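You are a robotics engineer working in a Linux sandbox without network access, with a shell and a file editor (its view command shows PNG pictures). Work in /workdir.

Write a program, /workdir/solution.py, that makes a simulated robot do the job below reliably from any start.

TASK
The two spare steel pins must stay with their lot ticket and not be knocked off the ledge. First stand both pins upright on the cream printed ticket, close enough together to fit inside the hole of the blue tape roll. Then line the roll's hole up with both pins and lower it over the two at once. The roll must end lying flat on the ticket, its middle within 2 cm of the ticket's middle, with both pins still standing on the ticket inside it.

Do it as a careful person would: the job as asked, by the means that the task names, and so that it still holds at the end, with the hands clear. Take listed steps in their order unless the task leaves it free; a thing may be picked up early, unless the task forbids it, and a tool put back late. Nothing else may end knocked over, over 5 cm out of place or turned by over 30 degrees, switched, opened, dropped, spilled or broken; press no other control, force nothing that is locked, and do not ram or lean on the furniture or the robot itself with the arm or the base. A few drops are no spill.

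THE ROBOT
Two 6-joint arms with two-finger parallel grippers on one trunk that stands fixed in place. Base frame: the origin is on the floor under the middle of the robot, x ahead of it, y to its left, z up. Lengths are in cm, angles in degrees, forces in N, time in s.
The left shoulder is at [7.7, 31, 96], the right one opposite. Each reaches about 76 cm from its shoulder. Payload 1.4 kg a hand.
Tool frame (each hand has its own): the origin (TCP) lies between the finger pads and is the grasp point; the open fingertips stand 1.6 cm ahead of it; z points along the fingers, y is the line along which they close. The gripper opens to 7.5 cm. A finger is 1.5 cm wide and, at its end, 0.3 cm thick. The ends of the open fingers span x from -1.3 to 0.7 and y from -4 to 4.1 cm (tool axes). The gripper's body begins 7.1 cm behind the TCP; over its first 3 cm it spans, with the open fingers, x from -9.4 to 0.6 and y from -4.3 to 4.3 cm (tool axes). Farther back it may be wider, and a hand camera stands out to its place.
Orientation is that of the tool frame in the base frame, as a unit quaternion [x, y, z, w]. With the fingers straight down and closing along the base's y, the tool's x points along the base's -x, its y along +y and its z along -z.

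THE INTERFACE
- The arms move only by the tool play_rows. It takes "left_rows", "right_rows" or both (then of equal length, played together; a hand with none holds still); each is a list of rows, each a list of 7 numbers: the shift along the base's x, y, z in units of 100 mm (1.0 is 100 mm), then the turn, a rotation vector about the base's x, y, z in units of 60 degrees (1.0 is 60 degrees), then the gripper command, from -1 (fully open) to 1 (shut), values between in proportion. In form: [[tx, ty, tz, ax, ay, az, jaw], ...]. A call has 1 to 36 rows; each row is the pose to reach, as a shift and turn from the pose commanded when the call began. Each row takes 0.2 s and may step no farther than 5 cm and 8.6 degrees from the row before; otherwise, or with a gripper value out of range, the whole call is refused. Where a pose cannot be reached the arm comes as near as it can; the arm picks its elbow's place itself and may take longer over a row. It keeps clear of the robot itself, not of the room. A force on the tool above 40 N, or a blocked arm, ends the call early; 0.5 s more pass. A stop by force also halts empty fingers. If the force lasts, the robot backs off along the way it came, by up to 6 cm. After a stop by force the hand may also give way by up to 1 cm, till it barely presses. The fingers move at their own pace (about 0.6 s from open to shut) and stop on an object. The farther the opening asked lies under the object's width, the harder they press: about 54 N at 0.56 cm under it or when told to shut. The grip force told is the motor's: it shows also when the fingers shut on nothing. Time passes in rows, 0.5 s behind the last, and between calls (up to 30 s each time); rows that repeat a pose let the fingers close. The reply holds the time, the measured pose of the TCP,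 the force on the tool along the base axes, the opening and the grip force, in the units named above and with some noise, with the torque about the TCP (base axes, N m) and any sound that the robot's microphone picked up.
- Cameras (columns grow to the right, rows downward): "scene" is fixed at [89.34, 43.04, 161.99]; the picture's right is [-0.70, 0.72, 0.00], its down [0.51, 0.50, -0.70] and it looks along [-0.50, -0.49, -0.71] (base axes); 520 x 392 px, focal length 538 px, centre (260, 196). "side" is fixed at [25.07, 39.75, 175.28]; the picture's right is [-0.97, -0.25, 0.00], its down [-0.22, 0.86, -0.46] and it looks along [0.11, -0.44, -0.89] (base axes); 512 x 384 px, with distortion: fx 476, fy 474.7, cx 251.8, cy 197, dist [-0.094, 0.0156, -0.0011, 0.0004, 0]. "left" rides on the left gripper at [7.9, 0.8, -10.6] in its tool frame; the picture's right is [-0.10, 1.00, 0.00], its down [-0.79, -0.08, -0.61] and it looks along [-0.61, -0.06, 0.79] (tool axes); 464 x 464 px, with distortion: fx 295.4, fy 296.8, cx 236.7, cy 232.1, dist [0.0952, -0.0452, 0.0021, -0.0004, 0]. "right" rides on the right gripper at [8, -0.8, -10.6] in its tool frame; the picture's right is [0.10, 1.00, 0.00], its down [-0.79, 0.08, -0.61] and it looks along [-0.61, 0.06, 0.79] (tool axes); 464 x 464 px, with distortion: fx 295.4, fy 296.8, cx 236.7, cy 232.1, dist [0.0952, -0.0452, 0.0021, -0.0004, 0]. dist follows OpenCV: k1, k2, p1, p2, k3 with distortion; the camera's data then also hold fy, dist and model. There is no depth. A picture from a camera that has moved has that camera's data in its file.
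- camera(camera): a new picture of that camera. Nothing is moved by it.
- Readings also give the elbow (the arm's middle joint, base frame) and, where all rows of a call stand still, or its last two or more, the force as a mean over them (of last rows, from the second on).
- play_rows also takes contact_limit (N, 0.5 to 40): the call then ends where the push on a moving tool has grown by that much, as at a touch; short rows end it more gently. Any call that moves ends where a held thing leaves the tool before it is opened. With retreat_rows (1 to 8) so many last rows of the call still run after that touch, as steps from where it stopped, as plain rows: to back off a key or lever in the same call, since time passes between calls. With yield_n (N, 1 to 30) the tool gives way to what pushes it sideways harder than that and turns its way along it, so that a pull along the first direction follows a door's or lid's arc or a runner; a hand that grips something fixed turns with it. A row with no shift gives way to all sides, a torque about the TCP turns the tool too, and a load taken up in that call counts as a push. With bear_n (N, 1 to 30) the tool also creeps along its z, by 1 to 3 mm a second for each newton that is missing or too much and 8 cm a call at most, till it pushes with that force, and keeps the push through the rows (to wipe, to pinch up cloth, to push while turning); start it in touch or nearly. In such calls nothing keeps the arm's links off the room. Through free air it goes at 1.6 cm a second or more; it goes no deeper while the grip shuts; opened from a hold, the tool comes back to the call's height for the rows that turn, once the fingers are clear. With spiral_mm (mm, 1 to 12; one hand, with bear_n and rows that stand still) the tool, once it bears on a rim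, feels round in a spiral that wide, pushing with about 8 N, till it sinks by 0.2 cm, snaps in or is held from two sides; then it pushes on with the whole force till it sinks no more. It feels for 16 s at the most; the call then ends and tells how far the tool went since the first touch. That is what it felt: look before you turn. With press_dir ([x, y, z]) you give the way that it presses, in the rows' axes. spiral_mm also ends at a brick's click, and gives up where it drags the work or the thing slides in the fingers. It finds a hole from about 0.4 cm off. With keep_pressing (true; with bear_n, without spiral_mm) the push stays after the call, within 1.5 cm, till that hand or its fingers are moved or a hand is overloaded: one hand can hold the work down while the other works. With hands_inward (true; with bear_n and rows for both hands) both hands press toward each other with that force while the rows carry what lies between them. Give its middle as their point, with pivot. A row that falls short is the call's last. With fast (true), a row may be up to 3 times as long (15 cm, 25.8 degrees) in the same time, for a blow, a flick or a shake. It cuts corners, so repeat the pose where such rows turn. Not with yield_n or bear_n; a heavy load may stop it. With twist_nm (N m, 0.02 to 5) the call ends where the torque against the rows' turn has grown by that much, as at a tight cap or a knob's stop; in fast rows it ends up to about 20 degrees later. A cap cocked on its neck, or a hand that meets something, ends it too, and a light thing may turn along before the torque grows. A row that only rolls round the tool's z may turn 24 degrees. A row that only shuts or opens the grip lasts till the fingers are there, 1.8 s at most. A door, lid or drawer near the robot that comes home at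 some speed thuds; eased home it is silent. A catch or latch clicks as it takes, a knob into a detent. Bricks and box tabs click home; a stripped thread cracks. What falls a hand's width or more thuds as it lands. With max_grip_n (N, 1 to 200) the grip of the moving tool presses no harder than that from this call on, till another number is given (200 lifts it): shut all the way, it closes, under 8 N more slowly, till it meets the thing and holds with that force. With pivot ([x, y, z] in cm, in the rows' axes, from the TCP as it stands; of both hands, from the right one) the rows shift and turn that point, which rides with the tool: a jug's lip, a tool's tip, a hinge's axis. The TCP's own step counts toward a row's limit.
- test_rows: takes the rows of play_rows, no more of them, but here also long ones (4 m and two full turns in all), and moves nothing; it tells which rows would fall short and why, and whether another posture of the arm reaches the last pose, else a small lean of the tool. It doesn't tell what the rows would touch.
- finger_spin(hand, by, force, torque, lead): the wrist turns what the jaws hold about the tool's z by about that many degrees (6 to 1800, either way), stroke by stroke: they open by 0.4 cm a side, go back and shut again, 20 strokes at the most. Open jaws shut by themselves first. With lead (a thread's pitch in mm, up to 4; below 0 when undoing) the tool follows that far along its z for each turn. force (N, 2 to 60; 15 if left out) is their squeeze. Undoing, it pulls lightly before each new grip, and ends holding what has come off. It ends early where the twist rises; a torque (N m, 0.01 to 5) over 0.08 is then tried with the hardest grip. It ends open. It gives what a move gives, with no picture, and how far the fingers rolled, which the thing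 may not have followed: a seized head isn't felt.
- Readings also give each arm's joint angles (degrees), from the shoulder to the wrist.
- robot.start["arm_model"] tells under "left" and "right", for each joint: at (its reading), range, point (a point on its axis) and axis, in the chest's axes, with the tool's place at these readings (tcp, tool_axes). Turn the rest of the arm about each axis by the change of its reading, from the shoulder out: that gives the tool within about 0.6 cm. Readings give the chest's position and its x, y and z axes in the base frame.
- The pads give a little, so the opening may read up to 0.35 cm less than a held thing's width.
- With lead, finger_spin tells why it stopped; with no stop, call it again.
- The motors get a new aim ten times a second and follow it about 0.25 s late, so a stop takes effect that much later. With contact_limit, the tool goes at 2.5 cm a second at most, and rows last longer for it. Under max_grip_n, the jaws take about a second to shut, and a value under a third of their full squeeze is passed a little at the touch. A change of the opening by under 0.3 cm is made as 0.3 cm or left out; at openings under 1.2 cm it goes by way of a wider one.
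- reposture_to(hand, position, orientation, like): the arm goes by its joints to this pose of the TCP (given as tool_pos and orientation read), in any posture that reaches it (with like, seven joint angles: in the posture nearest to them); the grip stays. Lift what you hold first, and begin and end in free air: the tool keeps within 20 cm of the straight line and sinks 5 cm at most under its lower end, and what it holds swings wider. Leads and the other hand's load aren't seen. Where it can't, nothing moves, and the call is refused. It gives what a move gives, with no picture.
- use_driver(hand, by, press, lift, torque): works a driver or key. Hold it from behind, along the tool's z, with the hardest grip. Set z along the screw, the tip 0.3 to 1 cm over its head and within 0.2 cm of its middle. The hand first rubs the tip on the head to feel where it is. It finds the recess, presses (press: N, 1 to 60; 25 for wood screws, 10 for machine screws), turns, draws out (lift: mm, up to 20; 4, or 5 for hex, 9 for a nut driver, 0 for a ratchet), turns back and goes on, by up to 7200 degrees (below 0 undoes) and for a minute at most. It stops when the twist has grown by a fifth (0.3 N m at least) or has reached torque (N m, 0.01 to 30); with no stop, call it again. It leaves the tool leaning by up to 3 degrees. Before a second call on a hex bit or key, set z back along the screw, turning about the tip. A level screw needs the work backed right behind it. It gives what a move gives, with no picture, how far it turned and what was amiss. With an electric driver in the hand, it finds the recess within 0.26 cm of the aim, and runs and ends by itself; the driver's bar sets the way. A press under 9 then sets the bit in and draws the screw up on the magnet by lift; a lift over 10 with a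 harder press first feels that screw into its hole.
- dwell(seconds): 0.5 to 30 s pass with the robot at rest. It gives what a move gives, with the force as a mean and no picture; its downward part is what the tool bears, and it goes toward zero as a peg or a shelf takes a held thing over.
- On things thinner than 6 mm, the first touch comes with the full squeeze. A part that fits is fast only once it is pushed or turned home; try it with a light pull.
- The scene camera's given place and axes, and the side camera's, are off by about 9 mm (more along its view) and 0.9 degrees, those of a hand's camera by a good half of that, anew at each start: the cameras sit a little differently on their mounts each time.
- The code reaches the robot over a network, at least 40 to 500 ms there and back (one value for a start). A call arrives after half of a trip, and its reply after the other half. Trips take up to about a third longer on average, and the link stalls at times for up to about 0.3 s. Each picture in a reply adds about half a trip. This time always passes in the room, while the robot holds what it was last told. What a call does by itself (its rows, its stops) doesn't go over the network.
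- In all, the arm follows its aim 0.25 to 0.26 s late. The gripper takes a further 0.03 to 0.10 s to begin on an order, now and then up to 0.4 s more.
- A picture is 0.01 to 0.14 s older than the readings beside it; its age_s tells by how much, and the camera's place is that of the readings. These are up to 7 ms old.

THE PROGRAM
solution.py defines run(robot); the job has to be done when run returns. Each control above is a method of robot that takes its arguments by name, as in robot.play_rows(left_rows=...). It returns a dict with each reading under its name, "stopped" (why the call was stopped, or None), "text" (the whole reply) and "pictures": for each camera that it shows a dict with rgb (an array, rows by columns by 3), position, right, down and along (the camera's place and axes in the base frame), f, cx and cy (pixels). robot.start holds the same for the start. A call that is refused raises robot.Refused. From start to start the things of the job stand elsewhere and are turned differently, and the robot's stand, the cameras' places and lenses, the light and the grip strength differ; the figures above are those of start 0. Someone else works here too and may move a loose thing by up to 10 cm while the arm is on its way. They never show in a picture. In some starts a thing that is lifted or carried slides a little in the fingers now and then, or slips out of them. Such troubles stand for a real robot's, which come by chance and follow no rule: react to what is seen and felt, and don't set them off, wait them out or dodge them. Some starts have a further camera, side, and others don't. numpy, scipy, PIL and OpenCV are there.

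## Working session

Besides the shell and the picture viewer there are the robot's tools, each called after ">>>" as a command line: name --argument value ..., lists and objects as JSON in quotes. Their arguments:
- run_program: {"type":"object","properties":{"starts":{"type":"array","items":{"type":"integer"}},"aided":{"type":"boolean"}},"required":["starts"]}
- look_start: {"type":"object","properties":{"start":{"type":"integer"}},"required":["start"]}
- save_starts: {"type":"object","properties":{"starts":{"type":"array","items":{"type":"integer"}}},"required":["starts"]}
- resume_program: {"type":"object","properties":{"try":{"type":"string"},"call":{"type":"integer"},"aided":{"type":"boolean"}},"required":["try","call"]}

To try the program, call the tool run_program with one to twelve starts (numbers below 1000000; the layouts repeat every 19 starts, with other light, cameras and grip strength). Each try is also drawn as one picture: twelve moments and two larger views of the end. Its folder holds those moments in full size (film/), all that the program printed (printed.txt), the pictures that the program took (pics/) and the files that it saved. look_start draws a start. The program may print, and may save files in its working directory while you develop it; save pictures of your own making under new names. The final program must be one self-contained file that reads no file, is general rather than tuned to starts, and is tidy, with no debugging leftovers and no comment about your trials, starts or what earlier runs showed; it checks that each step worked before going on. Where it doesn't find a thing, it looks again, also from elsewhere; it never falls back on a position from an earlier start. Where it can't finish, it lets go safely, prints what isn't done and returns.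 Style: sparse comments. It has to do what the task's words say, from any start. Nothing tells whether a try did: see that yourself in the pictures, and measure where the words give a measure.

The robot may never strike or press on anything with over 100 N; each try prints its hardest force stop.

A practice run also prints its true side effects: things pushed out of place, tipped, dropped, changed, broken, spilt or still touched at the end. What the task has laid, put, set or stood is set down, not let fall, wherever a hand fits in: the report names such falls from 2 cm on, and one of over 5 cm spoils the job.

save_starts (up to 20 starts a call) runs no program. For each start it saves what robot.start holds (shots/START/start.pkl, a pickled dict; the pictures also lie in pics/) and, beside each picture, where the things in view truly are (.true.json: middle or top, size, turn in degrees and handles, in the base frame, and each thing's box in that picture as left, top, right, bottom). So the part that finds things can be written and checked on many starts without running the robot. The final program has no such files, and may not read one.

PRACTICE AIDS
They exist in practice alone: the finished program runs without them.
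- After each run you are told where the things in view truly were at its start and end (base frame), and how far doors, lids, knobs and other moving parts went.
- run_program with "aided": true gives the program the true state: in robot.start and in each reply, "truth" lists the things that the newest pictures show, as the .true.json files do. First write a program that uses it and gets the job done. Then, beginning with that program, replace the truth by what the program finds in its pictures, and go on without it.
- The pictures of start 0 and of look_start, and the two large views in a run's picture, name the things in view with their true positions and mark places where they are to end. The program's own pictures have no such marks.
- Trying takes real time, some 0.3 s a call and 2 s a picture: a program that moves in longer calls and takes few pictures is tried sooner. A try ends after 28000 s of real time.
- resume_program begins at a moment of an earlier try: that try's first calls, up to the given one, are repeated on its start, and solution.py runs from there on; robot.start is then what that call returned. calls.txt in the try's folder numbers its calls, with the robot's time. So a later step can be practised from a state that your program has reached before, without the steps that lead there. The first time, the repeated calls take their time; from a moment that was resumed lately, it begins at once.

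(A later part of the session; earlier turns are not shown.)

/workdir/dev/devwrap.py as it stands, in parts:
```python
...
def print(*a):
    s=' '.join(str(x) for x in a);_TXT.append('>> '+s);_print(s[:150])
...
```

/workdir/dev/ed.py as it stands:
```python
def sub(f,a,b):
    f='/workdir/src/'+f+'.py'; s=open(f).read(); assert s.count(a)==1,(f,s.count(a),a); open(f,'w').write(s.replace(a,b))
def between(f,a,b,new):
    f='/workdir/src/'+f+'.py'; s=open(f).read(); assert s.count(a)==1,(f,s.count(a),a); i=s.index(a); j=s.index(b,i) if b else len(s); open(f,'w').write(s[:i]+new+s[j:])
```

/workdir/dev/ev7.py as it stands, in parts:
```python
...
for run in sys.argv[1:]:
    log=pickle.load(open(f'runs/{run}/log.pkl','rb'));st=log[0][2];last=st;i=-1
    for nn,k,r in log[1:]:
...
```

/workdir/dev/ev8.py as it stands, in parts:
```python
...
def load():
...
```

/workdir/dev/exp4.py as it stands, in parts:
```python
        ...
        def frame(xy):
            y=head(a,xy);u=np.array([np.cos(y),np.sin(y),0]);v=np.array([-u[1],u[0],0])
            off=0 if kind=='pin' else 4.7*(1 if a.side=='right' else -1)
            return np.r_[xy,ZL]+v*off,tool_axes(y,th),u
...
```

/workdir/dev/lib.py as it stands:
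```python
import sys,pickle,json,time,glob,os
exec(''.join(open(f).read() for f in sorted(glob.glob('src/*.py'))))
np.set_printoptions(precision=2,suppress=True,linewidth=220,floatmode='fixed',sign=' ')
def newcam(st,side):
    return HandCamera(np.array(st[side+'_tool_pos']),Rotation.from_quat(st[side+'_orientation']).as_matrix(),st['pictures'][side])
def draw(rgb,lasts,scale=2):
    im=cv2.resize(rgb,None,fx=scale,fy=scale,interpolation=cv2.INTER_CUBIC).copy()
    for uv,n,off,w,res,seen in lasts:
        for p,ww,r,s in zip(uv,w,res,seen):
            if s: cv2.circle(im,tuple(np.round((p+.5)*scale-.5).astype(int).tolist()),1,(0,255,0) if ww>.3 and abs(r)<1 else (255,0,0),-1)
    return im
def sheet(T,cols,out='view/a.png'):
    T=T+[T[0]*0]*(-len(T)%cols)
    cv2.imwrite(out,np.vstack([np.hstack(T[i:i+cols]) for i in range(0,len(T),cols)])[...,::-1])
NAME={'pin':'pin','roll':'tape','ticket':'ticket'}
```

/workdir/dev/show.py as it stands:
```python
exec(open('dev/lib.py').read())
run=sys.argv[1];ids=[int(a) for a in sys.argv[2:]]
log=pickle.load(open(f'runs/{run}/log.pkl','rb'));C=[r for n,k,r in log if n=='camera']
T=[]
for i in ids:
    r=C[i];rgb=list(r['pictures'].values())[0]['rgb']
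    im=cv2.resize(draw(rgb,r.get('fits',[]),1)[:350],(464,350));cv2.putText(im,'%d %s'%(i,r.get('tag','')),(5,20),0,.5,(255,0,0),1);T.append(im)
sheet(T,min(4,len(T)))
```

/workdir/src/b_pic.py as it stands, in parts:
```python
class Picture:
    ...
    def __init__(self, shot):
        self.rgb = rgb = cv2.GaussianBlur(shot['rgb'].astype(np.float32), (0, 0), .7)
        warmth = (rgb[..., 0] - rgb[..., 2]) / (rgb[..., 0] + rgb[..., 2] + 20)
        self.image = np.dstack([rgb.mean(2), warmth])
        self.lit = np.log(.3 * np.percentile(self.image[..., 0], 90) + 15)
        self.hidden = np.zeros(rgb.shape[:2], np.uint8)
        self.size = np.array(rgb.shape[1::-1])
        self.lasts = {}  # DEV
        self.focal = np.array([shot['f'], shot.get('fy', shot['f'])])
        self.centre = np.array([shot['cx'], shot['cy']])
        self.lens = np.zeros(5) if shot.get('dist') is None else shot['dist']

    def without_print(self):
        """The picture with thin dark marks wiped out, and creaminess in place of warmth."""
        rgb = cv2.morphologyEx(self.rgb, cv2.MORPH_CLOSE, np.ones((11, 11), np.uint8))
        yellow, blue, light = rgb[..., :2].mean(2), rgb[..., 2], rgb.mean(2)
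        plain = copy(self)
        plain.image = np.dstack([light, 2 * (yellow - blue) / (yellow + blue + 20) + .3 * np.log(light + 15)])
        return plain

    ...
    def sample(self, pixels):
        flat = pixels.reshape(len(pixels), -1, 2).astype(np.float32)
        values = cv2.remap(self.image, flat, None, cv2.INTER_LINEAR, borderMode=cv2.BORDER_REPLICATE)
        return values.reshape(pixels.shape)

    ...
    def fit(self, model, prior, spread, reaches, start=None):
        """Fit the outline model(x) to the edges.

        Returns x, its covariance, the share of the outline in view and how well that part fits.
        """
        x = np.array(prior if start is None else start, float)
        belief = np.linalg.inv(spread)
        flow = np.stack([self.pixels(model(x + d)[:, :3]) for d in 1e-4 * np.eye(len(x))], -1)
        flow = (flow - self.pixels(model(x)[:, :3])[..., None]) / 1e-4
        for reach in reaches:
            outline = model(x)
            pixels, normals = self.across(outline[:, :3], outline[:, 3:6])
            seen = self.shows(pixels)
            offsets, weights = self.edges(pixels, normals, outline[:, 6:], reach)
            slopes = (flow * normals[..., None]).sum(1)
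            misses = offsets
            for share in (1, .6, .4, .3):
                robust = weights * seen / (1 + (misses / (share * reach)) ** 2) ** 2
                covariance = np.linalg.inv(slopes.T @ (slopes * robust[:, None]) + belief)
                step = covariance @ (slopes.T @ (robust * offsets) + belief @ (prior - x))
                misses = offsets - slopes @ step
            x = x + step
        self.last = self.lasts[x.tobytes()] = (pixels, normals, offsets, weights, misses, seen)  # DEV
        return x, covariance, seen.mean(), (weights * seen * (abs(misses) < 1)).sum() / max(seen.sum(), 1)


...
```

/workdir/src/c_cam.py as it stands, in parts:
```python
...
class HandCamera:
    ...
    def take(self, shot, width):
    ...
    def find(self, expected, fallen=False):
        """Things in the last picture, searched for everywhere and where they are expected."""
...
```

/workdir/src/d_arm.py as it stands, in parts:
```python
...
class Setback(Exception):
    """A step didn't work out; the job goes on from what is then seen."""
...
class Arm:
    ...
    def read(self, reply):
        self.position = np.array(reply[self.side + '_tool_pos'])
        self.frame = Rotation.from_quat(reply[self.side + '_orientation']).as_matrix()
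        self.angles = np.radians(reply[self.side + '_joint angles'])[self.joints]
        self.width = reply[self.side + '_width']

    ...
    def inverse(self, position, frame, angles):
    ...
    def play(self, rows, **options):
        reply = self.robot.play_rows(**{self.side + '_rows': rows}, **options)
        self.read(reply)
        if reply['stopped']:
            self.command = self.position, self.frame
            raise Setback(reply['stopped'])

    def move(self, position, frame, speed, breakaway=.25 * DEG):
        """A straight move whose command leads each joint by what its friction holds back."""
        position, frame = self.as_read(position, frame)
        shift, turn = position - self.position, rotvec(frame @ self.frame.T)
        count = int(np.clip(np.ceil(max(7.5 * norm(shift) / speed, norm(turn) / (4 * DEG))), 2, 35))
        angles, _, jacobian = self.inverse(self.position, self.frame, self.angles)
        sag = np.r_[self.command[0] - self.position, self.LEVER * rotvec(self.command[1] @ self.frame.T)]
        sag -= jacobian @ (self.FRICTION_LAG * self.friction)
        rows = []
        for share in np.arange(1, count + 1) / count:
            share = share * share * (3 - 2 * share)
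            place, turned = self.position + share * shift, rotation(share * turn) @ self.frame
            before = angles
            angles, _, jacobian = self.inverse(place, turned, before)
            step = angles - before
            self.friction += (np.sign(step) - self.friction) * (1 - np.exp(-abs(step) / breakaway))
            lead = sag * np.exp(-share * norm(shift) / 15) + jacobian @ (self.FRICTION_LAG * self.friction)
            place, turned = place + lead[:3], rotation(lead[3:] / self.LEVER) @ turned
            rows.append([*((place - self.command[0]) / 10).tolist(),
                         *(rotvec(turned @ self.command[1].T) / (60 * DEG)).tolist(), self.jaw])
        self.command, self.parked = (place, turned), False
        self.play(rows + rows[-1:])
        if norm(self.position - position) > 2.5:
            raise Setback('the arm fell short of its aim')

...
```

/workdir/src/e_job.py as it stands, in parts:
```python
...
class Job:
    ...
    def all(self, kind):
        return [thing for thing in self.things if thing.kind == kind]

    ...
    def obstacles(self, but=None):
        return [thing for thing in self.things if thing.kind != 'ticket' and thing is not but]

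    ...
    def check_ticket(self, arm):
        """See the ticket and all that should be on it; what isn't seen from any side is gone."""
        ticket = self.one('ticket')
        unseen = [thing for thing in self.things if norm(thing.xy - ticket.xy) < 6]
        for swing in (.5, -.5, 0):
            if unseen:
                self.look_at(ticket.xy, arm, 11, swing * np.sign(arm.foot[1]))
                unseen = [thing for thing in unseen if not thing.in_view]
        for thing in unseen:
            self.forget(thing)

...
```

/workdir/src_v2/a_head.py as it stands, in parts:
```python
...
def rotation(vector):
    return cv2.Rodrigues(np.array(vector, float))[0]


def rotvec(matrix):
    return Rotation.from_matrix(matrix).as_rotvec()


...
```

>>> run_program --starts '[0,1,5,8,9,14]' --aided true

```text
start 0: the program ran to its end; ended at 570 s after 237 calls; force stops 0; side effects: none; picture: runs/014_start0/film.png
truly, at the start (base frame, cm): spare jack pin middle [43.1, 14.2, 77.7], turned 0.0 degrees; lot ticket middle [48.2, 2.7, 75.5], turned 26.0 degrees; spare jack pin middle [45.5, -11.9, 77.7], turned 63.0 degrees; masking tape middle [60.9, -18.9, 76.7], turned 70.0 degrees
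truly, at the end (base frame, cm): spare jack pin middle [49.9, -3.7, 77.8], turned -64.0 degrees; lot ticket middle [50.9, -3.0, 75.5], turned 21.0 degrees; spare jack pin middle [52.4, -2.2, 77.8], turned 165.0 degrees; masking tape middle [51.1, -3.0, 76.8], turned 88.0 degrees
toppled
Setback: the pin is not where it was
pin lying 299 [44.33 11.43] by left tilt 22 side 0 take -61/4.4 put -92/4.4 spot [48.  25.5]
pin lying 269 [48.36 24.35] by left tilt -30 side 0 take -91/4.4 put -84/4.4 spot [48.36007825 24.3533788 ]
Setback: the pin is not where it was
pin lying 23 [ 48.28 -10.60] by right tilt 22 side 0 take 23/4.4 put 78/4.4 spot [ 46.5 -19.5]
pin lying 78 [ 46.75 -18.43] by right tilt -30 side 0 take 100/4.4 put 100/4.4 spot [ 46.74640395 -18.43465115]
pin [ 46.40 -18.90] by right tilt 22 side 0 take 15/4.4 put 32/4.4 spot None
pin [48.50 23.86] by left tilt 28 side 0 take -8/4.4 put -52/2.0 spot None
roll [ 61.03 -18.40] by right tilt 28 side 1 take 12/4.6 put 31/3.6 spot None
Done.
cpu 109

start 1: the program ran to its end; ended at 449 s after 226 calls; force stops 0; side effects: none; picture: runs/014_start1/film.png
truly, at the start (base frame, cm): spare jack pin middle [41.1, 31.1, 77.7], turned 89.0 degrees; lot ticket middle [52.9, 25.7, 75.5], turned -165.0 degrees; spare jack pin middle [49.1, -3.9, 77.7], turned -19.0 degrees; masking tape middle [57.3, -19.9, 76.7], turned -48.0 degrees
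truly, at the end (base frame, cm): spare jack pin middle [54.5, 25.5, 77.8], turned 82.0 degrees; lot ticket middle [52.9, 25.7, 75.5], turned -165.0 degrees; spare jack pin middle [51.9, 25.9, 77.8], turned -13.0 degrees; masking tape middle [53.4, 25.8, 76.8], turned -4.0 degrees
toppled
pin [41.69 30.99] by left tilt 22 side 0 take 2/4.4 put -5/4.4 spot None
Setback: the pin is not where it was
pin lying 135 [46.87 -1.01] by right tilt 22 side 0 take -36/4.4 put -56/4.4 spot [42. -9.]
pin lying 125 [41.23 -7.96] by right tilt -30 side 0 take 125/4.4 put 117/4.4 spot [41.23419224 -7.96270298]
pin [41.78 -7.73] by left tilt 22 side 0 take -47/4.4 put -5/4.4 spot None
roll [ 57.47 -19.51] by right tilt 22 side 1 take 12/4.6 put 38/4.6 spot [45.  0.]
roll [45.39 -0.71] by left tilt 22 side 1 take -38/4.6 put -20/3.6 spot None
Done.
cpu 88

start 5: the program ran to its end; ended at 684 s after 325 calls; force stops 0; side effects: none; picture: runs/014_start5/film.png
truly, at the start (base frame, cm): spare jack pin middle [37.8, 11.7, 77.7], turned -114.0 degrees; lot ticket middle [57.5, 9.8, 75.5], turned 71.0 degrees; spare jack pin middle [38.9, -13.9, 77.7], turned -110.0 degrees; masking tape middle [51.2, -27.0, 76.7], turned -147.0 degrees
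truly, at the end (base frame, cm): spare jack pin middle [58.6, 11.2, 77.8], turned -145.0 degrees; lot ticket middle [57.5, 9.8, 75.5], turned 71.0 degrees; spare jack pin middle [56.8, 8.6, 77.8], turned 172.0 degrees; masking tape middle [57.6, 10.0, 76.8], turned -70.0 degrees
toppled
Setback: the pin is not where it was
pin lying 60 [39.59 13.94] by left tilt -30 side 0 take 60/4.4 put 60/4.4 spot [39.58820848 13.94442185]
pin [39.79 14.16] by left tilt 28 side 0 take -25/4.4 put -20/4.4 spot None
Setback: the ticket is not where it was
Setback: the pin is not where it was
pin lying 294 [ 40.39 -16.29] by right tilt -30 side 0 take -96/4.4 put -66/4.4 spot [ 40.39321524 -16.28994242]
pin [ 39.85 -18.03] by left tilt 28 side 0 take -55/4.4 put -37/2.0 spot None
roll [ 51.42 -26.96] by right tilt 22 side 1 take 4/4.6 put 35/4.6 spot [45. -3.]
roll [44.96 -5.01] by left tilt 28 side 1 take -42/4.6 put 8/3.0 spot None
Not done: not found: ticket
cpu 155

start 8: the program ran to its end; ended at 280 s after 117 calls; force stops 0; side effects: spare pin tipped; tape is still touched; picture: runs/014_start8/film.png
truly, at the start (base frame, cm): spare jack pin middle [38.4, 8.4, 77.7], turned -40.0 degrees; lot ticket middle [50.0, 13.0, 75.5], turned -82.0 degrees; spare jack pin middle [48.8, -10.3, 77.7], turned -113.0 degrees; masking tape middle [39.7, -21.7, 76.7], turned 153.0 degrees
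truly, at the end (base frame, cm): spare jack pin middle [51.7, 12.5, 77.8], turned -10.0 degrees; lot ticket middle [50.0, 13.0, 75.5], turned -82.0 degrees; spare jack pin middle [49.1, -14.2, 76.3], turned 165.0 degrees; masking tape middle [39.4, -21.8, 76.7], turned 154.0 degrees
toppled
Setback: the pin is not where it was
pin lying 61 [39.87 10.78] by left tilt -30 side 0 take 61/4.4 put 61/4.4 spot [39.86866404 10.77851622]
pin [39.81 10.39] by left tilt 22 side 0 take -30/4.4 put -21/4.4 spot None
Setback: the pin is not where it was
pin lying 281 [ 49.23 -13.10] by right tilt -30 side 0 take -79/3.0 put -56/4.4 spot [ 49.22831889 -13.10481271]
Setback: the arm fell short of its aim
pin lying 281 [ 49.23 -13.10] by right tilt -30 side 0 take -79/3.0 put -56/4.4 spot [ 49.22831889 -13.10481271]
Setback: the pin is not where it was
Setback: the arm fell short of its aim
Setback: the arm fell short of its aim
Setback: the arm fell short of its aim
Setback: the arm fell short of its aim
Setback: the arm fell short of its aim
pin lying 278 [ 49.90 -13.01] by right tilt -30 side 0 take -74/4.4 put -52/4.4 spot [ 49.89804992 -13.00545005]
Setback: the arm fell short of its aim
pin lying 278 [ 49.90 -13.01] by right tilt -30 side 0 take -74/4.4 put -52/4.4 spot [ 49.89804992 -13.00545005]
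Setback: the arm fell short of its aim
pin lying 278 [ 49.90 -13.01] by right tilt -30 side 0 take -74/4.4 put -52/4.4 spot [ 49.89804992 -13.00545005]
Setback: the arm fell short of its aim
pin lying 278 [ 49.90 -13.01] by right tilt -30 side 0 take -74/4.4 put -52/4.4 spot [ 49.89804992 -13.00545005]
Setback: the arm fell short of its aim
pin lying 278 [ 49.90 -13.01] by right tilt -30 side 0 take -74/4.4 put -52/4.4 spot [ 49.89804992 -13.00545005]
Setback: the arm fell short of its aim
pin lying 278 [ 49.90 -13.01] by right tilt -30 side 0 take -74/4.4 put -52/4.4 spot [ 49.89804992 -13.00545005]
Setback: row 4 steps farther than a row can; nothing moved
pin lying 278 [ 49.90 -13.01] by right tilt -30 side 0 take -74/4.4 put -52/4.4 spot [ 49.89804992 -13.00545005]
Setback: the arm fell short of its aim
pin lying 278 [ 49.90 -13.01] by right tilt -30 side 0 take -74/4.4 put -52/4.4 spot [ 49.89804992 -13.00545005]
Setback: the arm fell short of its aim
Setback: the arm fell short of its aim
Setback: the arm fell short of its aim
Setback: the arm fell short of its aim
Setback: the arm fell short of its aim
Not done: both pins standing on the ticket; both pins inside the roll; the roll laid on the middle of the ticket
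cpu 69

start 9: the program ran to its end; ended at 441 s after 217 calls; force stops 0; side effects: none; picture: runs/014_start9/film.png
truly, at the start (base frame, cm): spare jack pin middle [34.1, 10.9, 77.7], turned -48.0 degrees; lot ticket middle [51.0, 16.2, 75.5], turned 80.0 degrees; spare jack pin middle [38.0, 0.6, 77.7], turned -114.0 degrees; masking tape middle [46.1, -21.8, 76.7], turned -1.0 degrees
truly, at the end (base frame, cm): spare jack pin middle [52.6, 15.8, 77.8], turned -23.0 degrees; lot ticket middle [51.0, 16.2, 75.5], turned 80.0 degrees; spare jack pin middle [49.8, 16.5, 77.8], turned -123.0 degrees; masking tape middle [51.2, 16.2, 76.8], turned 49.0 degrees
toppled
Setback: the pin is not where it was
pin lying 35 [37.00 13.43] by left tilt -30 side 0 take 35/4.4 put 35/4.4 spot [36.99832958 13.43360239]
pin [36.69 13.29] by left tilt 22 side 0 take -29/4.4 put -16/4.4 spot None
Setback: the pin is not where it was
pin lying 58 [40.09  4.27] by left tilt -30 side 0 take 58/4.4 put 50/4.4 spot [40.08965166  4.26879763]
pin [39.33  3.60] by left tilt 22 side 0 take -38/4.4 put -16/4.4 spot None
roll [ 46.24 -21.68] by right tilt 22 side 1 take 12/4.6 put 38/4.6 spot [40.5 -3. ]
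roll [41.00 -2.61] by left tilt 22 side 1 take -43/4.6 put -17/3.6 spot None
Done.
cpu 101

start 14: the program ran to its end; ended at 345 s after 173 calls; force stops 0; side effects: none; picture: runs/014_start14/film.png
truly, at the start (base frame, cm): spare jack pin middle [57.1, 16.9, 77.7], turned -60.0 degrees; lot ticket middle [41.8, 11.9, 75.5], turned -176.0 degrees; spare jack pin middle [38.6, -7.4, 77.7], turned -177.0 degrees; masking tape middle [46.0, -27.0, 76.7], turned 44.0 degrees
truly, at the end (base frame, cm): spare jack pin middle [42.8, 12.8, 77.8], turned -53.0 degrees; lot ticket middle [41.8, 11.9, 75.5], turned -176.0 degrees; spare jack pin middle [40.8, 11.4, 77.8], turned -146.0 degrees; masking tape middle [41.8, 12.1, 76.8], turned 86.0 degrees
toppled
Setback: the pin is not where it was
pin lying 94 [57.01 20.48] by left tilt 32 side 0 take -69/4.4 put -90/4.4 spot [48. 27.]
pin lying 93 [48.51 27.90] by left tilt -30 side 0 take 93/4.4 put 85/4.4 spot [48.51333685 27.89867873]
pin [48.45 27.80] by left tilt 22 side 0 take -3/4.4 put -24/4.4 spot None
pin [38.82 -8.17] by right tilt 22 side 0 take 34/4.4 put 50/4.4 spot None
roll [ 46.10 -27.05] by right tilt 28 side 1 take 4/4.6 put 49/3.0 spot None
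Done.
cpu 73
```

```bash
cd /workdir; grep -n "lying 281" runs/014_start8/trace.txt | head -1; sed -n '/lying 281/,$p' runs/014_start8/trace.txt | head -50 | cut -c1-200; python - <<'E'
import pickle,numpy as np
log=pickle.load(open('/workdir/runs/014_start8/log.pkl','rb'))
for i,(n,k,r) in enumerate(log):
    if n=='play_rows' and 'right_rows' in k and 72<i<100: print(i,r['right_joint angles'],r['text'][:150].replace('\n',' ') if 'short' in r['text'] else '')
E
```

```text
88:>> pin lying 281 [ 49.23 -13.10] by right tilt -30 side 0 take -79/3.0 put -56/4.4 spot [ 49.22831889 -13.10481271]
>> pin lying 281 [ 49.23 -13.10] by right tilt -30 side 0 take -79/3.0 put -56/4.4 spot [ 49.22831889 -13.10481271]
     call 86 r n2 [ 48.38 -15.05  86.49] f[ 2.80  0.40 -1.00] w2.97 
     call 87 r n36 [ 48.85 -15.03  84.84] f[5.80 1.50 1.60] w2.97 
>> Setback: the arm fell short of its aim
>> pin lying 281 [ 49.23 -13.10] by right tilt -30 side 0 take -79/3.0 put -56/4.4 spot [ 49.22831889 -13.10481271]
     call 88 r n23 [ 48.79 -14.85  81.75] f[ 3.40 -0.30 -1.20] w2.97 
#27 r step/pick        tcp[ 48.92 -14.97   6.33] st[75.36 -1.07 -1.93] r[ 40.41 -22.58]q0.92/0.50
>> Setback: the pin is not where it was
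     call 90 r n3 [ 48.91 -14.91  82.83] f[-3.80  0.40 -2.50] w2.97 
     call 91 r n2 [ 49.00 -14.92  83.05] f[-0.30 -0.80 -2.00] w7.50 
     call 92 r n24 [ 48.34 -14.69  83.33] f[ 9.60  1.10 -0.10] w7.50 
>> Setback: the arm fell short of its aim
     call 93 r n18 [ 47.98 -14.71  82.97] f[ 5.60  0.80 -1.30] w7.50 
>> Setback: the arm fell short of its aim
     call 94 r n17 [ 47.86 -14.60  83.21] f[ 0.30 -0.90 -1.50] w7.50 
>> Setback: the arm fell short of its aim
     call 95 r n16 [ 47.54 -14.60  83.34] f[ 1.30  0.00 -0.80] w7.50 
>> Setback: the arm fell short of its aim
     call 96 r n14 [ 47.35 -14.60  83.68] f[ 3.80 -1.10 -1.10] w7.50 
>> Setback: the arm fell short of its aim
     call 97 r n13 [ 47.40 -14.22  85.09] f[-3.50 -1.60 -0.10] w7.50 
#28 r step/look_at     tcp[ 47.41 -14.23   9.51] st[75.61 -0.70 -4.81] r[ 41.41 -22.47]q0.99/0.58 L[ 49.90 -13.01]q0.75/1.00
>> pin lying 278 [ 49.90 -13.01] by right tilt -30 side 0 take -74/4.4 put -52/4.4 spot [ 49.89804992 -13.00545005]
     call 99 r n2 [ 47.58 -14.21  85.46] f[ 2.10  0.60 -0.70] w4.50 
     call 100 r n21 [ 47.58 -14.21  85.45] f[2.90 1.90 0.70] w4.50 
>> Setback: the arm fell short of its aim
>> pin lying 278 [ 49.90 -13.01] by right tilt -30 side 0 take -74/4.4 put -52/4.4 spot [ 49.89804992 -13.00545005]
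     call 101 r n21 [ 47.54 -14.22  84.81] f[-2.30 -0.30  1.20] w4.50 
>> Setback: the arm fell short of its aim
>> pin lying 278 [ 49.90 -13.01] by right tilt -30 side 0 take -74/4.4 put -52/4.4 spot [ 49.89804992 -13.00545005]
     call 102 r n20 [ 47.38 -14.36  83.55] f[-3.90 -0.30 -0.40] w4.50 
>> Setback: the arm fell short of its aim
>> pin lying 278 [ 49.90 -13.01] by right tilt -30 side 0 take -74/4.4 put -52/4.4 spot [ 49.89804992 -13.00545005]
     call 103 r n19 [ 47.51 -14.35  82.87] f[-1.20  0.30  0.70] w4.50 
>> Setback: the arm fell short of its aim
>> pin lying 278 [ 49.90 -13.01] by right tilt -30 side 0 take -74/4.4 put -52/4.4 spot [ 49.89804992 -13.00545005]
     call 104 r n18 [ 47.00 -14.53  81.51] f[-7.70 -0.20 -1.40] w4.50 
>> Setback: the arm fell short of its aim
     call 105 r n3 [ 46.48 -14.37  82.19] f[-6.80 -0.70 -1.50] w4.50 
>> pin lying 278 [ 49.90 -13.01] by right tilt -30 side 0 take -74/4.4 put -52/4.4 spot [ 49.89804992 -13.00545005]
>> Setback: row 4 steps farther than a row can; nothing moved
     call 106 r n3 [ 46.67 -14.32  82.90] f[ 3.80  0.30 -2.20] w4.50 
>> pin lying 278 [ 49.90 -13.01] by right tilt -30 side 0 take -74/4.4 put -52/4.4 spot [ 49.89804992 -13.00545005]
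     call 107 r n12 [ 47.49 -14.48  82.34] f[ 0.30  0.20 -0.70] w4.50 
>> Setback: the arm fell short of its aim
>> pin lying 278 [ 49.90 -13.01] by right tilt -30 side 0 take -74/4.4 put -52/4.4 spot [ 49.89804992 -13.00545005]
     call 108 r n7 [ 48.30 -14.70  81.83] f[ 3.80 -0.70 -2.00] w4.50 
#29 r step/pick        tcp[ 48.44 -14.87   6.72] st[75.05 -0.79  0.41] r[ 40.21 -22.13]q0.94/0.23 L[ 48.95 -12.89]q0.79/1.00
     call 110 r n7 [ 48.56 -14.50  82.14] f[ 5.10 -0.20 -1.90] w4.50 
#30 r step/pick        tcp[ 48.72 -14.67   7.17] st[74.95 -0.02  0.25] r[ 40.30 -22.31]q0.93/0.29 L[ 48.85 -12.99]q0.70/1.00
81 [-16.7, -3.0, 0.0, 109.3, 65.6, 88.7, -16.8] 
82 [24.2, 51.1, 0.0, 52.1, 72.7, 89.5, -0.1] 
84 [20.8, 50.1, 0.0, 59.0, 68.3, 84.9, -34.3] 
86 [20.7, 49.9, 0.0, 58.7, 68.5, 84.8, -34.6] 
87 [14.2, 69.2, 0.0, 28.9, 87.4, 78.1, 7.6] time_s: 207.6 left_tool_pos: [29.91, 37.92, 96.46] left_orientation: [-0.002, 0.995, -0.031, 0.092] left_force: [-1.0, -1.2, -1.5] left_wrist_torque: 
88 [5.1, 60.3, 0.0, 61.0, 68.3, 62.8, 68.3] 
90 [5.3, 60.7, 0.0, 57.5, 71.6, 63.1, 65.0] 
91 [5.3, 60.7, 0.0, 56.8, 72.2, 63.3, 64.8] 
92 [8.7, 71.3, 0.0, 33.7, 88.1, 69.1, 43.4] time_s: 221.7 left_tool_pos: [29.94, 37.94, 96.48] left_orientation: [-0.002, 0.995, -0.031, 0.092] left_force: [-1.4, -0.7, -0.3] left_wrist_torque: 
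93 [9.1, 71.5, 0.0, 33.9, 88.2, 70.0, 41.6] time_s: 224.0 left_tool_pos: [29.94, 37.94, 96.49] left_orientation: [-0.002, 0.995, -0.031, 0.092] left_force: [-1.2, -0.2, -0.5] left_wrist_torque: 
94 [10.0, 70.6, 0.0, 34.5, 87.5, 71.4, 38.6] time_s: 226.4 left_tool_pos: [29.95, 37.94, 96.49] left_orientation: [-0.002, 0.995, -0.031, 0.092] left_force: [-0.4, -1.8, -1.0] left_wrist_torque: 
95 [11.2, 69.9, 0.0, 34.5, 87.5, 73.6, 34.0] time_s: 228.7 left_tool_pos: [29.95, 37.95, 96.49] left_orientation: [-0.002, 0.995, -0.031, 0.092] left_force: [-0.8, -1.2, -1.4] left_wrist_torque: 
96 [12.4, 69.3, 0.0, 34.0, 87.7, 75.5, 28.1] time_s: 231.5 left_tool_pos: [29.95, 37.95, 96.5] left_orientation: [-0.002, 0.995, -0.031, 0.092] left_force: [-1.4, -0.9, -0.7] left_wrist_torque: [
97 [15.1, 67.1, 0.0, 33.3, 87.4, 78.1, 13.3] 
99 [15.1, 67.5, 0.0, 31.6, 88.3, 78.1, 13.1] 
```

```bash
cd /workdir; grep -v '^     call' runs/014_start5/trace.txt | cut -c1-200 | sed -n '14,40p'; echo ...;  grep -v '^     call' runs/014_start5/trace.txt | cut -c1-200 | tail -52 | head -24; grep -v '^     call' runs/014_start0/trace.txt | grep -o '^#[0-9]* . [a-z_/]*\| t\[[^]]*\]' | tr '\n' ' ' | sed 's/#/\n#/g' | grep 't\[' | head -20
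```

```text
#12 l step/pick        tcp[40.56 15.62  8.01] st[75.12  0.47  2.80] t[57.48 10.84]q0.90/0.30 L[39.38 14.50]q0.82/1.00
#13 l step/pick        tcp[39.99 16.00  6.74] st[75.18  0.43  2.70] t[57.45 10.85]q1.00/0.22 L[39.40 14.47]q0.83/1.00
#14 l step/pick        tcp[40.30 16.07  1.98] st[75.17 -0.14  2.99] L[39.53 14.38]q0.85/1.00
#15 l step/pick        tcp[41.22 16.21  2.99] st[75.17 -0.14  2.99] held[39.64 13.43  1.91] lean96.3 q0.82
#16 l step/carry       tcp[39.27 13.42  5.25] st[75.17 -0.14  2.99] held[39.43 13.75  1.87] lean14.9 q0.94
#17 l step/look_at     tcp[37.65 14.89 10.21] st[75.83  2.34  2.71] t[57.69 10.14]q0.74/0.70 p[39.79 14.16]q0.80/1.00
>> pin [39.79 14.16] by left tilt 28 side 0 take -25/4.4 put -20/4.4 spot None
#18 l step/pick        tcp[39.18 14.57  6.69] st[76.35  3.09  2.38] p[39.81 14.03]q0.89/1.00
#19 l step/pick        tcp[39.02 14.42  3.51] st[76.29  3.19  2.50] p[39.74 14.00]q0.91/1.00
#20 l step/pick        tcp[39.13 14.30  5.17] st[76.29  3.19  2.50] held[39.81 13.98  1.67] lean0.8 q0.91
#21 l stand_on_ticket/carry tcp[47.85 13.01  4.80] st[76.29  3.19  2.50] held[48.49 12.79  1.30] lean0.2 q0.91
#22 l stand_on_ticket/carry tcp[54.95 11.92  4.84] st[76.44  3.21  2.76] held[55.59 11.71  1.32] lean1.0 q0.80 t[57.80  9.41]q0.71/0.92
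#23 l stand_on_ticket/carry tcp[57.93 10.89  4.99] st[76.44  3.21  2.76] held[58.64 10.66  1.46] lean0.3 q0.86
>> Setback: the ticket is not where it was
#25 l look_for/look_at tcp[51.94 10.29 11.24] st[76.23  2.53  2.53] p[58.56 10.63]q0.81/1.00
#26 l look_for/look_at tcp[37.22 30.10 14.99] st[76.23  2.53  2.53]
#27 l look_for/look_at tcp[37.69 11.13 14.97] st[76.23  2.53  2.53]
#28 r look_for/look_at tcp[ 37.68 -11.16  15.01] st[75.34 -1.43  1.12] r[ 50.94 -26.73]q0.97/0.45
#29 r look_for/look_at tcp[ 37.63 -29.98  14.87] st[75.35 -0.26  1.91] r[ 51.58 -27.50]q0.92/1.00
#30 r look_for/look_at tcp[ 51.57 -20.45  14.97] st[75.48 -0.71  1.83] r[ 51.13 -26.65]q0.96/0.69
#31 r look_for/look_at tcp[48.80 -3.85 14.19] st[76.18 -2.14  1.47] p[58.76 11.33]q0.89/1.00 t[57.65 10.05]q0.99/0.91
#32 l step/look_at     tcp[ 36.74 -10.25  11.13] st[76.17  3.91  1.09] r[ 51.38 -28.12]q0.99/1.00
#33 l step/look_at     tcp[ 34.03 -11.01  14.81] st[76.12  4.54  1.59] r[ 51.80 -28.09]q1.00/0.72
>> Setback: the pin is not where it was
#35 r look_for/look_at tcp[ 37.33 -14.20  13.59] st[75.45 -1.62  1.23] r[ 51.01 -26.80]q0.95/0.63 L[ 40.28 -16.06]q0.87/1.00
#36 r look_for/look_at tcp[ 39.26 -17.84  11.05] st[75.36 -1.80  1.39] r[ 51.14 -27.07]q0.97/0.47 L[ 40.39 -16.29]q0.80/1.00
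>> pin lying 294 [ 40.39 -16.29] by right tilt -30 side 0 take -96/4.4 put -66/4.4 spot [ 40.39321524 -16.28994242]
...
#59 r step/pick        tcp[ 50.62 -22.13   2.44] st[75.62 -1.30  1.83] r[ 51.35 -26.87]q0.98/0.87
#60 r step/pick        tcp[ 50.22 -22.19   3.50] st[75.62 -1.30  1.83] held[ 51.13 -26.80   1.56] lean0.6 q0.99
#61 r step/carry       tcp[ 46.82 -13.86   3.33] st[75.62 -1.30  1.83] held[ 48.75 -18.13   1.34] lean0.4 q0.98
#62 r step/carry       tcp[43.73 -5.81  3.41] st[75.62 -1.30  1.83] held[46.55 -9.55  1.41] lean0.6 q0.98
#63 r step/carry       tcp[42.37 -2.59  3.50] st[75.62 -1.30  1.83] held[45.51 -6.06  1.50] lean0.3 q0.96
#64 r step/carry       tcp[41.87  0.38  3.26] st[75.62 -1.30  1.83] held[45.02 -3.07  1.25] lean0.3 q0.98
#65 r step/look_at     tcp[43.37 -4.21 11.21] st[75.52 -2.30  1.77] p[59.04 11.11]q0.90/0.51 t[57.87  9.80]q0.98/1.00 p[57.13  8.65]q0.83/1.00 r[45.17 -3.36]q0.96/1.00
#66 l step/look_at     tcp[42.10 -0.87 11.43] st[75.99  3.59  2.18] t[56.86  9.17]q0.98/0.49 p[56.17  8.04]q0.85/0.56 r[44.96 -5.01]q0.85/1.00
>> roll [44.96 -5.01] by left tilt 28 side 1 take -42/4.6 put 8/3.0 spot None
#67 l step/pick        tcp[47.35 -0.90  6.42] st[76.46  3.62  1.76] t[56.98  9.10]q1.00/0.40 r[45.12 -5.06]q0.84/0.96
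#68 l step/pick        tcp[47.84 -1.24  7.19] st[76.50  3.64  1.78] t[56.95  9.08]q1.00/0.40 r[45.12 -5.09]q0.87/0.97
#69 l step/pick        tcp[47.56 -1.12  2.17] st[76.49  3.56  1.69] t[56.96  9.03]q0.97/0.33 r[45.10 -5.10]q0.92/0.77
#70 l step/pick        tcp[47.28 -0.90  3.14] st[76.56  3.55  2.11] held[44.44 -4.60  0.89] lean2.2 q0.97 t[57.05  8.94]q1.00/0.36
#71 l lower_over_pins/carry tcp[49.63  2.52  4.06] st[76.59  3.92  2.84] held[50.83 -1.94  1.59] lean2.2 q0.97 p[56.60  8.06]q0.78/1.00
#72 l lower_over_pins/carry tcp[52.36  4.08  3.92] st[76.49  3.69  3.37] held[53.48 -0.41  1.44] lean0.8 q0.92 p[58.40 10.61]q0.83/1.00 t[57.42  9.28]q0.85/0.67 p[56.69  8.00]q0.82/0.90
#73 l lower_over_pins/hover tcp[52.46  4.20  8.09] st[76.67  3.40  3.55] held[53.58 -0.29  5.64] lean0.2 q0.96 p[58.33 10.55]q0.89/1.00 t[57.34  9.16]q0.98/0.77 p[56.64  7.94]q0.85/1.00
#74 l lower_over_pins/hover tcp[56.25 13.88  8.28] st[76.49  2.76  3.61] held[57.34  9.35  5.86] lean0.6 q0.97 t[58.01  9.47]q1.00/0.54
#75 l lower_over_pins/hover tcp[57.07 14.16  8.28] st[76.47  2.50  3.93] held[58.19  9.66  5.83] lean0.2 q0.94 t[57.97  9.42]q0.88/0.50
#76 l lower_over_pins/hover tcp[57.10 13.99  5.42] st[76.46  2.55  3.87] held[58.21  9.49  2.95] lean0.3 q0.96 t[57.94  9.20]q0.97/0.36
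#77 l lower_over_pins/hover tcp[56.96 13.82  3.08] st[76.46  2.55  3.87] held[58.07  9.33  0.63] lean0.1 q0.92
#78 l check_ticket/look_at tcp[52.33  8.57 10.55] st[76.40  2.96  4.21] p[58.53 10.63]q0.88/0.61 p[56.85  7.99]q0.89/0.66 r[57.61  9.45]q0.94/1.00
#79 l check_ticket/look_at tcp[54.08 13.42 11.67] st[76.18  2.29  2.19] p[58.74 10.85]q0.79/0.68 p[57.01  8.21]q0.88/0.62 r[57.74  9.65]q0.97/1.00
#80 l check_ticket/look_at tcp[52.41 11.62 10.46] st[76.25  2.50  3.42] p[58.57 10.63]q0.88/0.67 p[56.88  7.99]q0.86/0.67 r[57.64  9.42]q0.91/1.00
#82 l look_for/look_at tcp[37.66 30.11 15.56] st[75.54 -0.11  3.35] r[58.88 10.67]q1.00/0.42
#1 l look_for/look_at  t[48.21  2.61] 
#3 l look_for/look_at  t[48.48  2.78] 
#4 r _run/look_at  t[47.38  3.19] 
#5 l _run/look_at  t[48.48  2.75] 
#6 l step/look_at  t[51.39 -2.59] 
#7 l step/look_at  t[51.42 -2.61] 
#9 l look_for/look_at  t[51.30 -2.87] 
#10 l look_for/look_at  t[51.29 -3.00] 
#11 l step/pick  t[51.22 -2.82] 
#23 r step/look_at  t[50.50 -2.34] 
#24 r step/look_at  t[50.49 -2.41] 
#26 r look_for/look_at  t[50.40 -2.41] 
#27 r look_for/look_at  t[50.37 -2.49] 
#28 r step/pick  t[50.65 -2.59] 
#29 r step/pick  t[50.61 -2.75] 
#30 r step/pick  t[50.68 -2.53] 
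#33 r step/look_at  t[50.15 -2.64] 
#38 r step/look_at  t[50.06 -2.39] 
#39 r step/pick  t[50.31 -2.91] 
#42 r stand_on_ticket/carry  t[50.58 -2.45] 
```

```bash
cd /workdir; python - <<'E'
import pickle,numpy as np
log=pickle.load(open('/workdir/runs/014_start8/log.pkl','rb'))
for i in (87,92,100,104):
    n,k,r=log[i];t=r['text'];print(i,r['stopped'],[x for x in r if x not in log[86][2]]);print([l for l in t.split('\n') if not l.startswith(('left_','right_','chest','time'))]);print(np.round(k['right_rows'][-1],2))
print(log[86][2]['text'])
E
python dev/show.py 014_start5 22 23 25 27 78 79 80 31
```

```text
87 None ['right hand out of reach, approached as far as the arm can']
['right hand out of reach, approached as far as the arm can: row 15 (row 15: joint 4 at its end (1 is at the shoulder); short by 0.2 cm and 3.0 degrees)', "right joints allow a turn about the tool's z of: [110.0, -130.0]"]
[ 0.12  0.02 -0.42  0.05  0.74 -2.17  0.2 ]
92 None ['right hand out of reach, approached as far as the arm can']
['right hand out of reach, approached as far as the arm can: row 8 (row 8: joint 4 at its end (1 is at the shoulder); short by 0.3 cm and 6.0 degrees)', "right joints allow a turn about the tool's z of: [70.0, 0.0]"]
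[-0.21  0.12  0.33 -0.19 -0.4   1.75 -1.  ]
100 None ['right hand out of reach, approached as far as the arm can']
['right hand out of reach, approached as far as the arm can: row 1 (row 1: joint 4 at its end (1 is at the shoulder); short by 0.5 cm and 2.0 degrees)', "right joints allow a turn about the tool's z of: [100.0, -130.0]"]
[ 0.29 -0.13 -0.47  0.26  1.04 -1.54 -0.17]
104 None ['right hand out of reach, approached as far as the arm can']
['right hand out of reach, approached as far as the arm can: row 6 (row 6: joint 4 at its end (1 is at the shoulder); short by 0.2 cm and 3.0 degrees)', "right joints allow a turn about the tool's z of: [90.0, 0.0]"]
[ 0.14 -0.04 -0.01  0.05  0.35 -0.56 -0.17]
time_s: 203.7
left_tool_pos: [29.91, 37.91, 96.45]
left_orientation: [-0.002, 0.995, -0.031, 0.092]
left_force: [-0.8, -0.5, -1.0]
left_mean force: [-1.52, -1.24, -1.05]
left_wrist_torque: [0.06, -0.02, 0.06]
left_width: 7.5
left_gripper_force: 0.1
left_joint angles: [-19.6, -3.4, 0.0, 110.5, 64.2, 83.2, -18.9]
left_elbow: [6.4, 30.11, 122.39]
right_tool_pos: [48.38, -15.05, 86.49]
right_orientation: [-0.465, 0.884, 0.042, 0.03]
right_force: [2.8, 0.4, -1.0]
right_mean force: [0.77, 0.65, -0.91]
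right_wrist_torque: [0.0, 0.03, 0.02]
right_width: 2.97
right_gripper_force: 0.1
right_joint angles: [20.7, 49.9, 0.0, 58.7, 68.5, 84.8, -34.6]
right_elbow: [26.79, -22.11, 113.01]
right joints allow a turn about the tool's z of: [160.0, -80.0]
chest position: [-0.01, -0.01, 95.99]
chest axes: [[1.0, 0.0, 0.0], [0.0, 1.0, 0.0], [0.0, 0.0, 1.0]]
```

View /workdir/view/a.png

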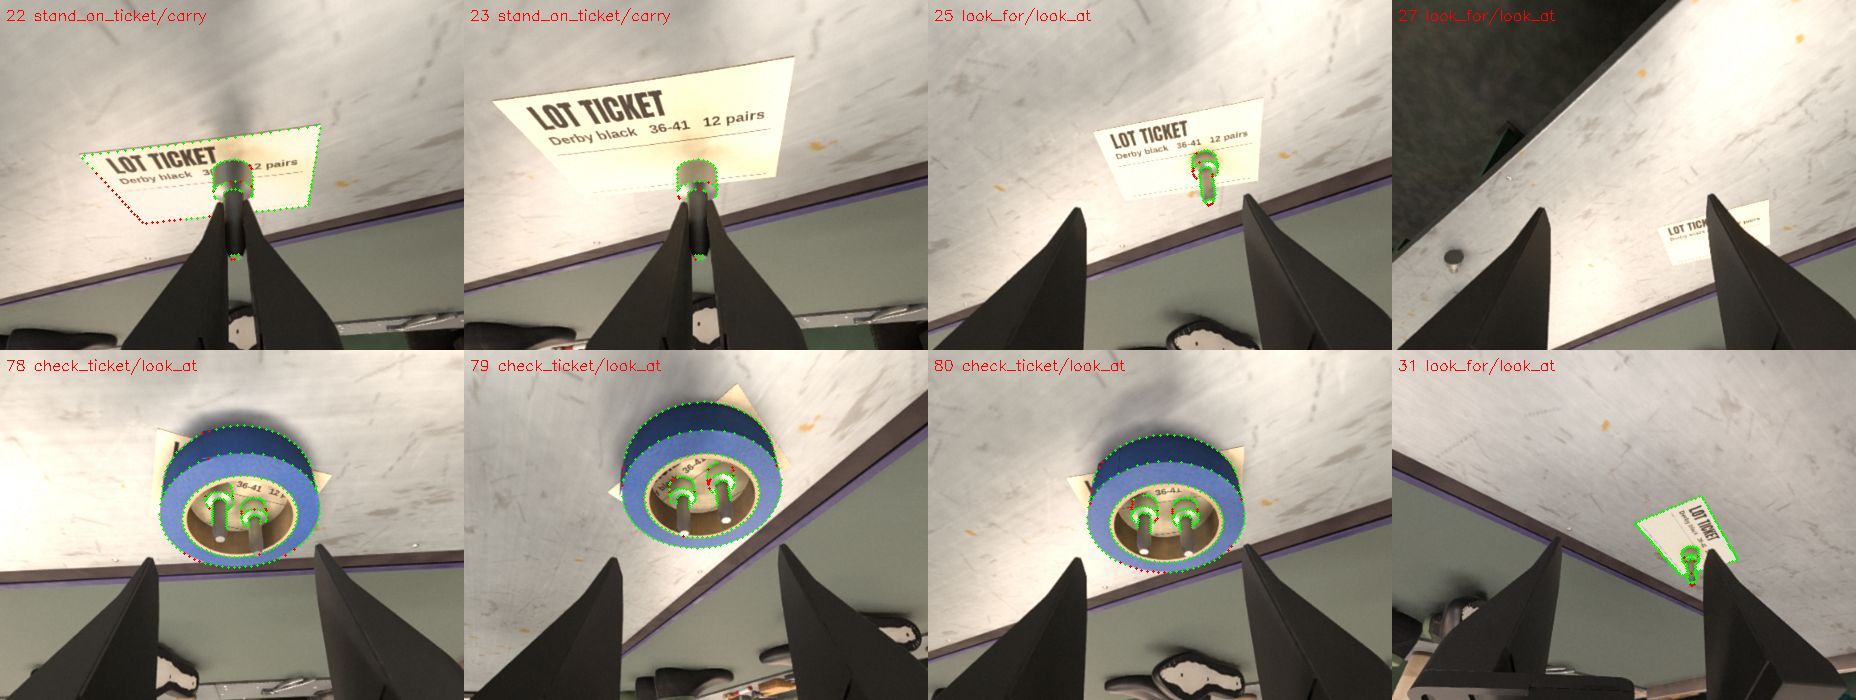

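```bash
cd /workdir; python - <<'E'
exec(open('dev/ed.py').read())
sub('d_arm','''        if reply['stopped']:
            self.command = self.position, self.frame
            raise Setback(reply['stopped'])
''','''        if reply['stopped'] or 'out of reach' in reply['text']:
            self.command = self.position, self.frame
            raise Setback(reply['stopped'] or 'a pose was out of reach')
''')
sub('d_arm','''        angles, _, jacobian = self.inverse(self.position, self.frame, self.angles)
        sag =''','''        if not self.held:  # leaning and rolling apart keeps the wrist on a straight way
            turn = rotvec(Rotation.align_vectors(frame[:, 2], self.frame[:, 2])[0].as_matrix())
        roll = rotvec((rotation(turn) @ self.frame).T @ frame)
        angles, _, jacobian = self.inverse(self.position, self.frame, self.angles)
        sag =''')
sub('d_arm',"rotation(share * turn) @ self.frame\n","rotation(share * turn) @ self.frame @ rotation(share * roll)\n")
E
python -c "import scipy;print(scipy.__version__)"
cat > dev/tmp.py <<'E'
exec(open('dev/lib.py').read())
log=pickle.load(open('runs/014_start5/log.pkl','rb'));C=[r for n,k,r in log if n=='camera']
rgb=C[23]['pictures']['left']['rgb']
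for y in (110,130,150,170):
    print(y,[tuple(rgb[y,x]) and '%d,%d,%d'%tuple(rgb[y,x]) for x in (20,40,60,80,100,120,140)])
for x in (130,160,300): print(x,['%d,%d,%d'%tuple(rgb[y,x]) for y in (170,178,184,190,196,202,210)])
E
python dev/tmp.py; time python dev/ev5.py
```

```text
1.16.1
110 ['198,188,175', '255,255,232', '255,255,232', '107,92,73', '153,138,117', '255,254,224', '211,194,171']
130 ['192,182,170', '209,196,182', '255,255,230', '255,246,218', '255,255,225', '255,255,224', '255,251,221']
150 ['199,189,176', '222,210,194', '238,223,206', '254,254,228', '255,254,228', '255,255,227', '230,216,185']
170 ['206,194,180', '220,207,191', '245,228,211', '254,237,219', '254,255,235', '255,255,233', '255,255,231']
130 ['255,255,234', '255,255,238', '254,255,238', '255,255,239', '255,255,238', '255,254,236', '254,250,234']
160 ['255,255,234', '255,255,239', '255,255,242', '255,251,231', '253,242,225', '255,239,220', '253,238,220']
300 ['255,255,214', '206,194,172', '200,191,176', '194,182,169', '193,182,170', '185,174,161', '85,69,62']
009_start5 5  MISS ticket vis0.84 q0.00
009_start4 4  MISS pin vis0.83 q0.34 MISS roll vis1.00 q0.13
009_start0 5  MISS ticket vis0.79 q0.00
pin 44 [ 0.34  0.77  0.82  0.86] false [ 0.58  0.60  0.60  0.63]
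roll 13 [ 0.13  0.52  0.91  0.97] false [ 0.00  0.16  0.23]
ticket 16 [ 0.00  0.00  0.99  1.00] false [ 0.58  0.58  0.61  0.66]
real	2m25.564s
user	2m22.139s
sys	0m4.586s
```

```bash
cd /workdir; python - <<'E'
exec(open('dev/ed.py').read())
sub('b_pic',"        self.hidden = np.zeros(rgb.shape[:2], np.uint8)\n","        self.hidden = np.zeros(rgb.shape[:2], np.uint8)\n        self.glare = np.inf  # beside this brightness an edge may be washed out\n")
sub('b_pic',"        plain = copy(self)\n","        plain = copy(self)\n        plain.glare = 222\n")
sub('b_pic',"        self.last = self.lasts","        seen &= (weights * (abs(misses) < 1) > .7) | (self.sample(pixels + 3 * normals)[:, 0] < self.glare)\n        self.last = self.lasts")
sub('e_job',"""                unseen = [thing for thing in unseen if not thing.in_view]
""","""                covered = self.roll_set_down and all(thing.in_view for thing in self.obstacles())
                unseen = [thing for thing in unseen if not thing.in_view and not covered]
""")
E
cat > dev/tmp.py <<'E'
exec(open('dev/lib.py').read())
T=[]
for run,ids in (('014_start5',(22,23,25,27,31)),('009_start5',(5,)),('009_start4',(4,)),('009_start0',(5,))):
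    log=pickle.load(open(f'runs/{run}/log.pkl','rb'));st=log[0][2];last=st;i=-1
    for nn,k,r in log[1:]:
        if 'left_tool_pos' in r:last=r
        if nn!='camera':continue
        i+=1;side=k['camera']
        if i not in ids: continue
        cam=newcam(st,side);cam.take(st['pictures'][side],7.49);cam.take(r['pictures'][side],last[side+'_width']);F=cam.find([])
        tr=[t for t in cam.trace if t[0]=='ticket'];print(run,i,[(f.kind,f.xy) for f in F],[(round(t[3],2),round(t[4],2)) for t in tr])
        T.append(draw(r['pictures'][side]['rgb'],[t[-1] for t in tr if t[4]>.6],1)[:350])
sheet(T,4)
E
python dev/tmp.py | sed 's/np.float64//g'
```

```text
014_start5 22 [] [((0.65), (0.72)), ((0.65), (0.72)), ((0.68), (0.45)), ((0.68), (0.45)), ((0.55), (0.08))]
014_start5 23 [] [((0.42), (0.16)), ((0.67), (0.62)), ((0.67), (0.62)), ((0.47), (0.88))]
014_start5 25 [('pin', array([ 58.95,  10.48]))] [((0.75), (0.32)), ((0.61), (0.32)), ((0.59), (0.33))]
014_start5 27 [] [((0.59), (0.36))]
014_start5 31 [('ticket', array([ 57.68,  10.03])), ('pin', array([ 58.79,  11.32]))] [((0.91), (0.99)), ((0.9), (0.22))]
009_start5 5 [('pin', array([ 37.76,  10.78]))] []
009_start4 4 [('ticket', array([ 53.31,   9.95])), ('pin', array([ 41.16,   4.51]))] [((0.78), (0.99)), ((0.82), (0.11)), ((0.89), (0.32))]
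009_start0 5 [('pin', array([ 43.20,  14.16]))] [((0.6), (0.44)), ((0.89), (0.12))]
```

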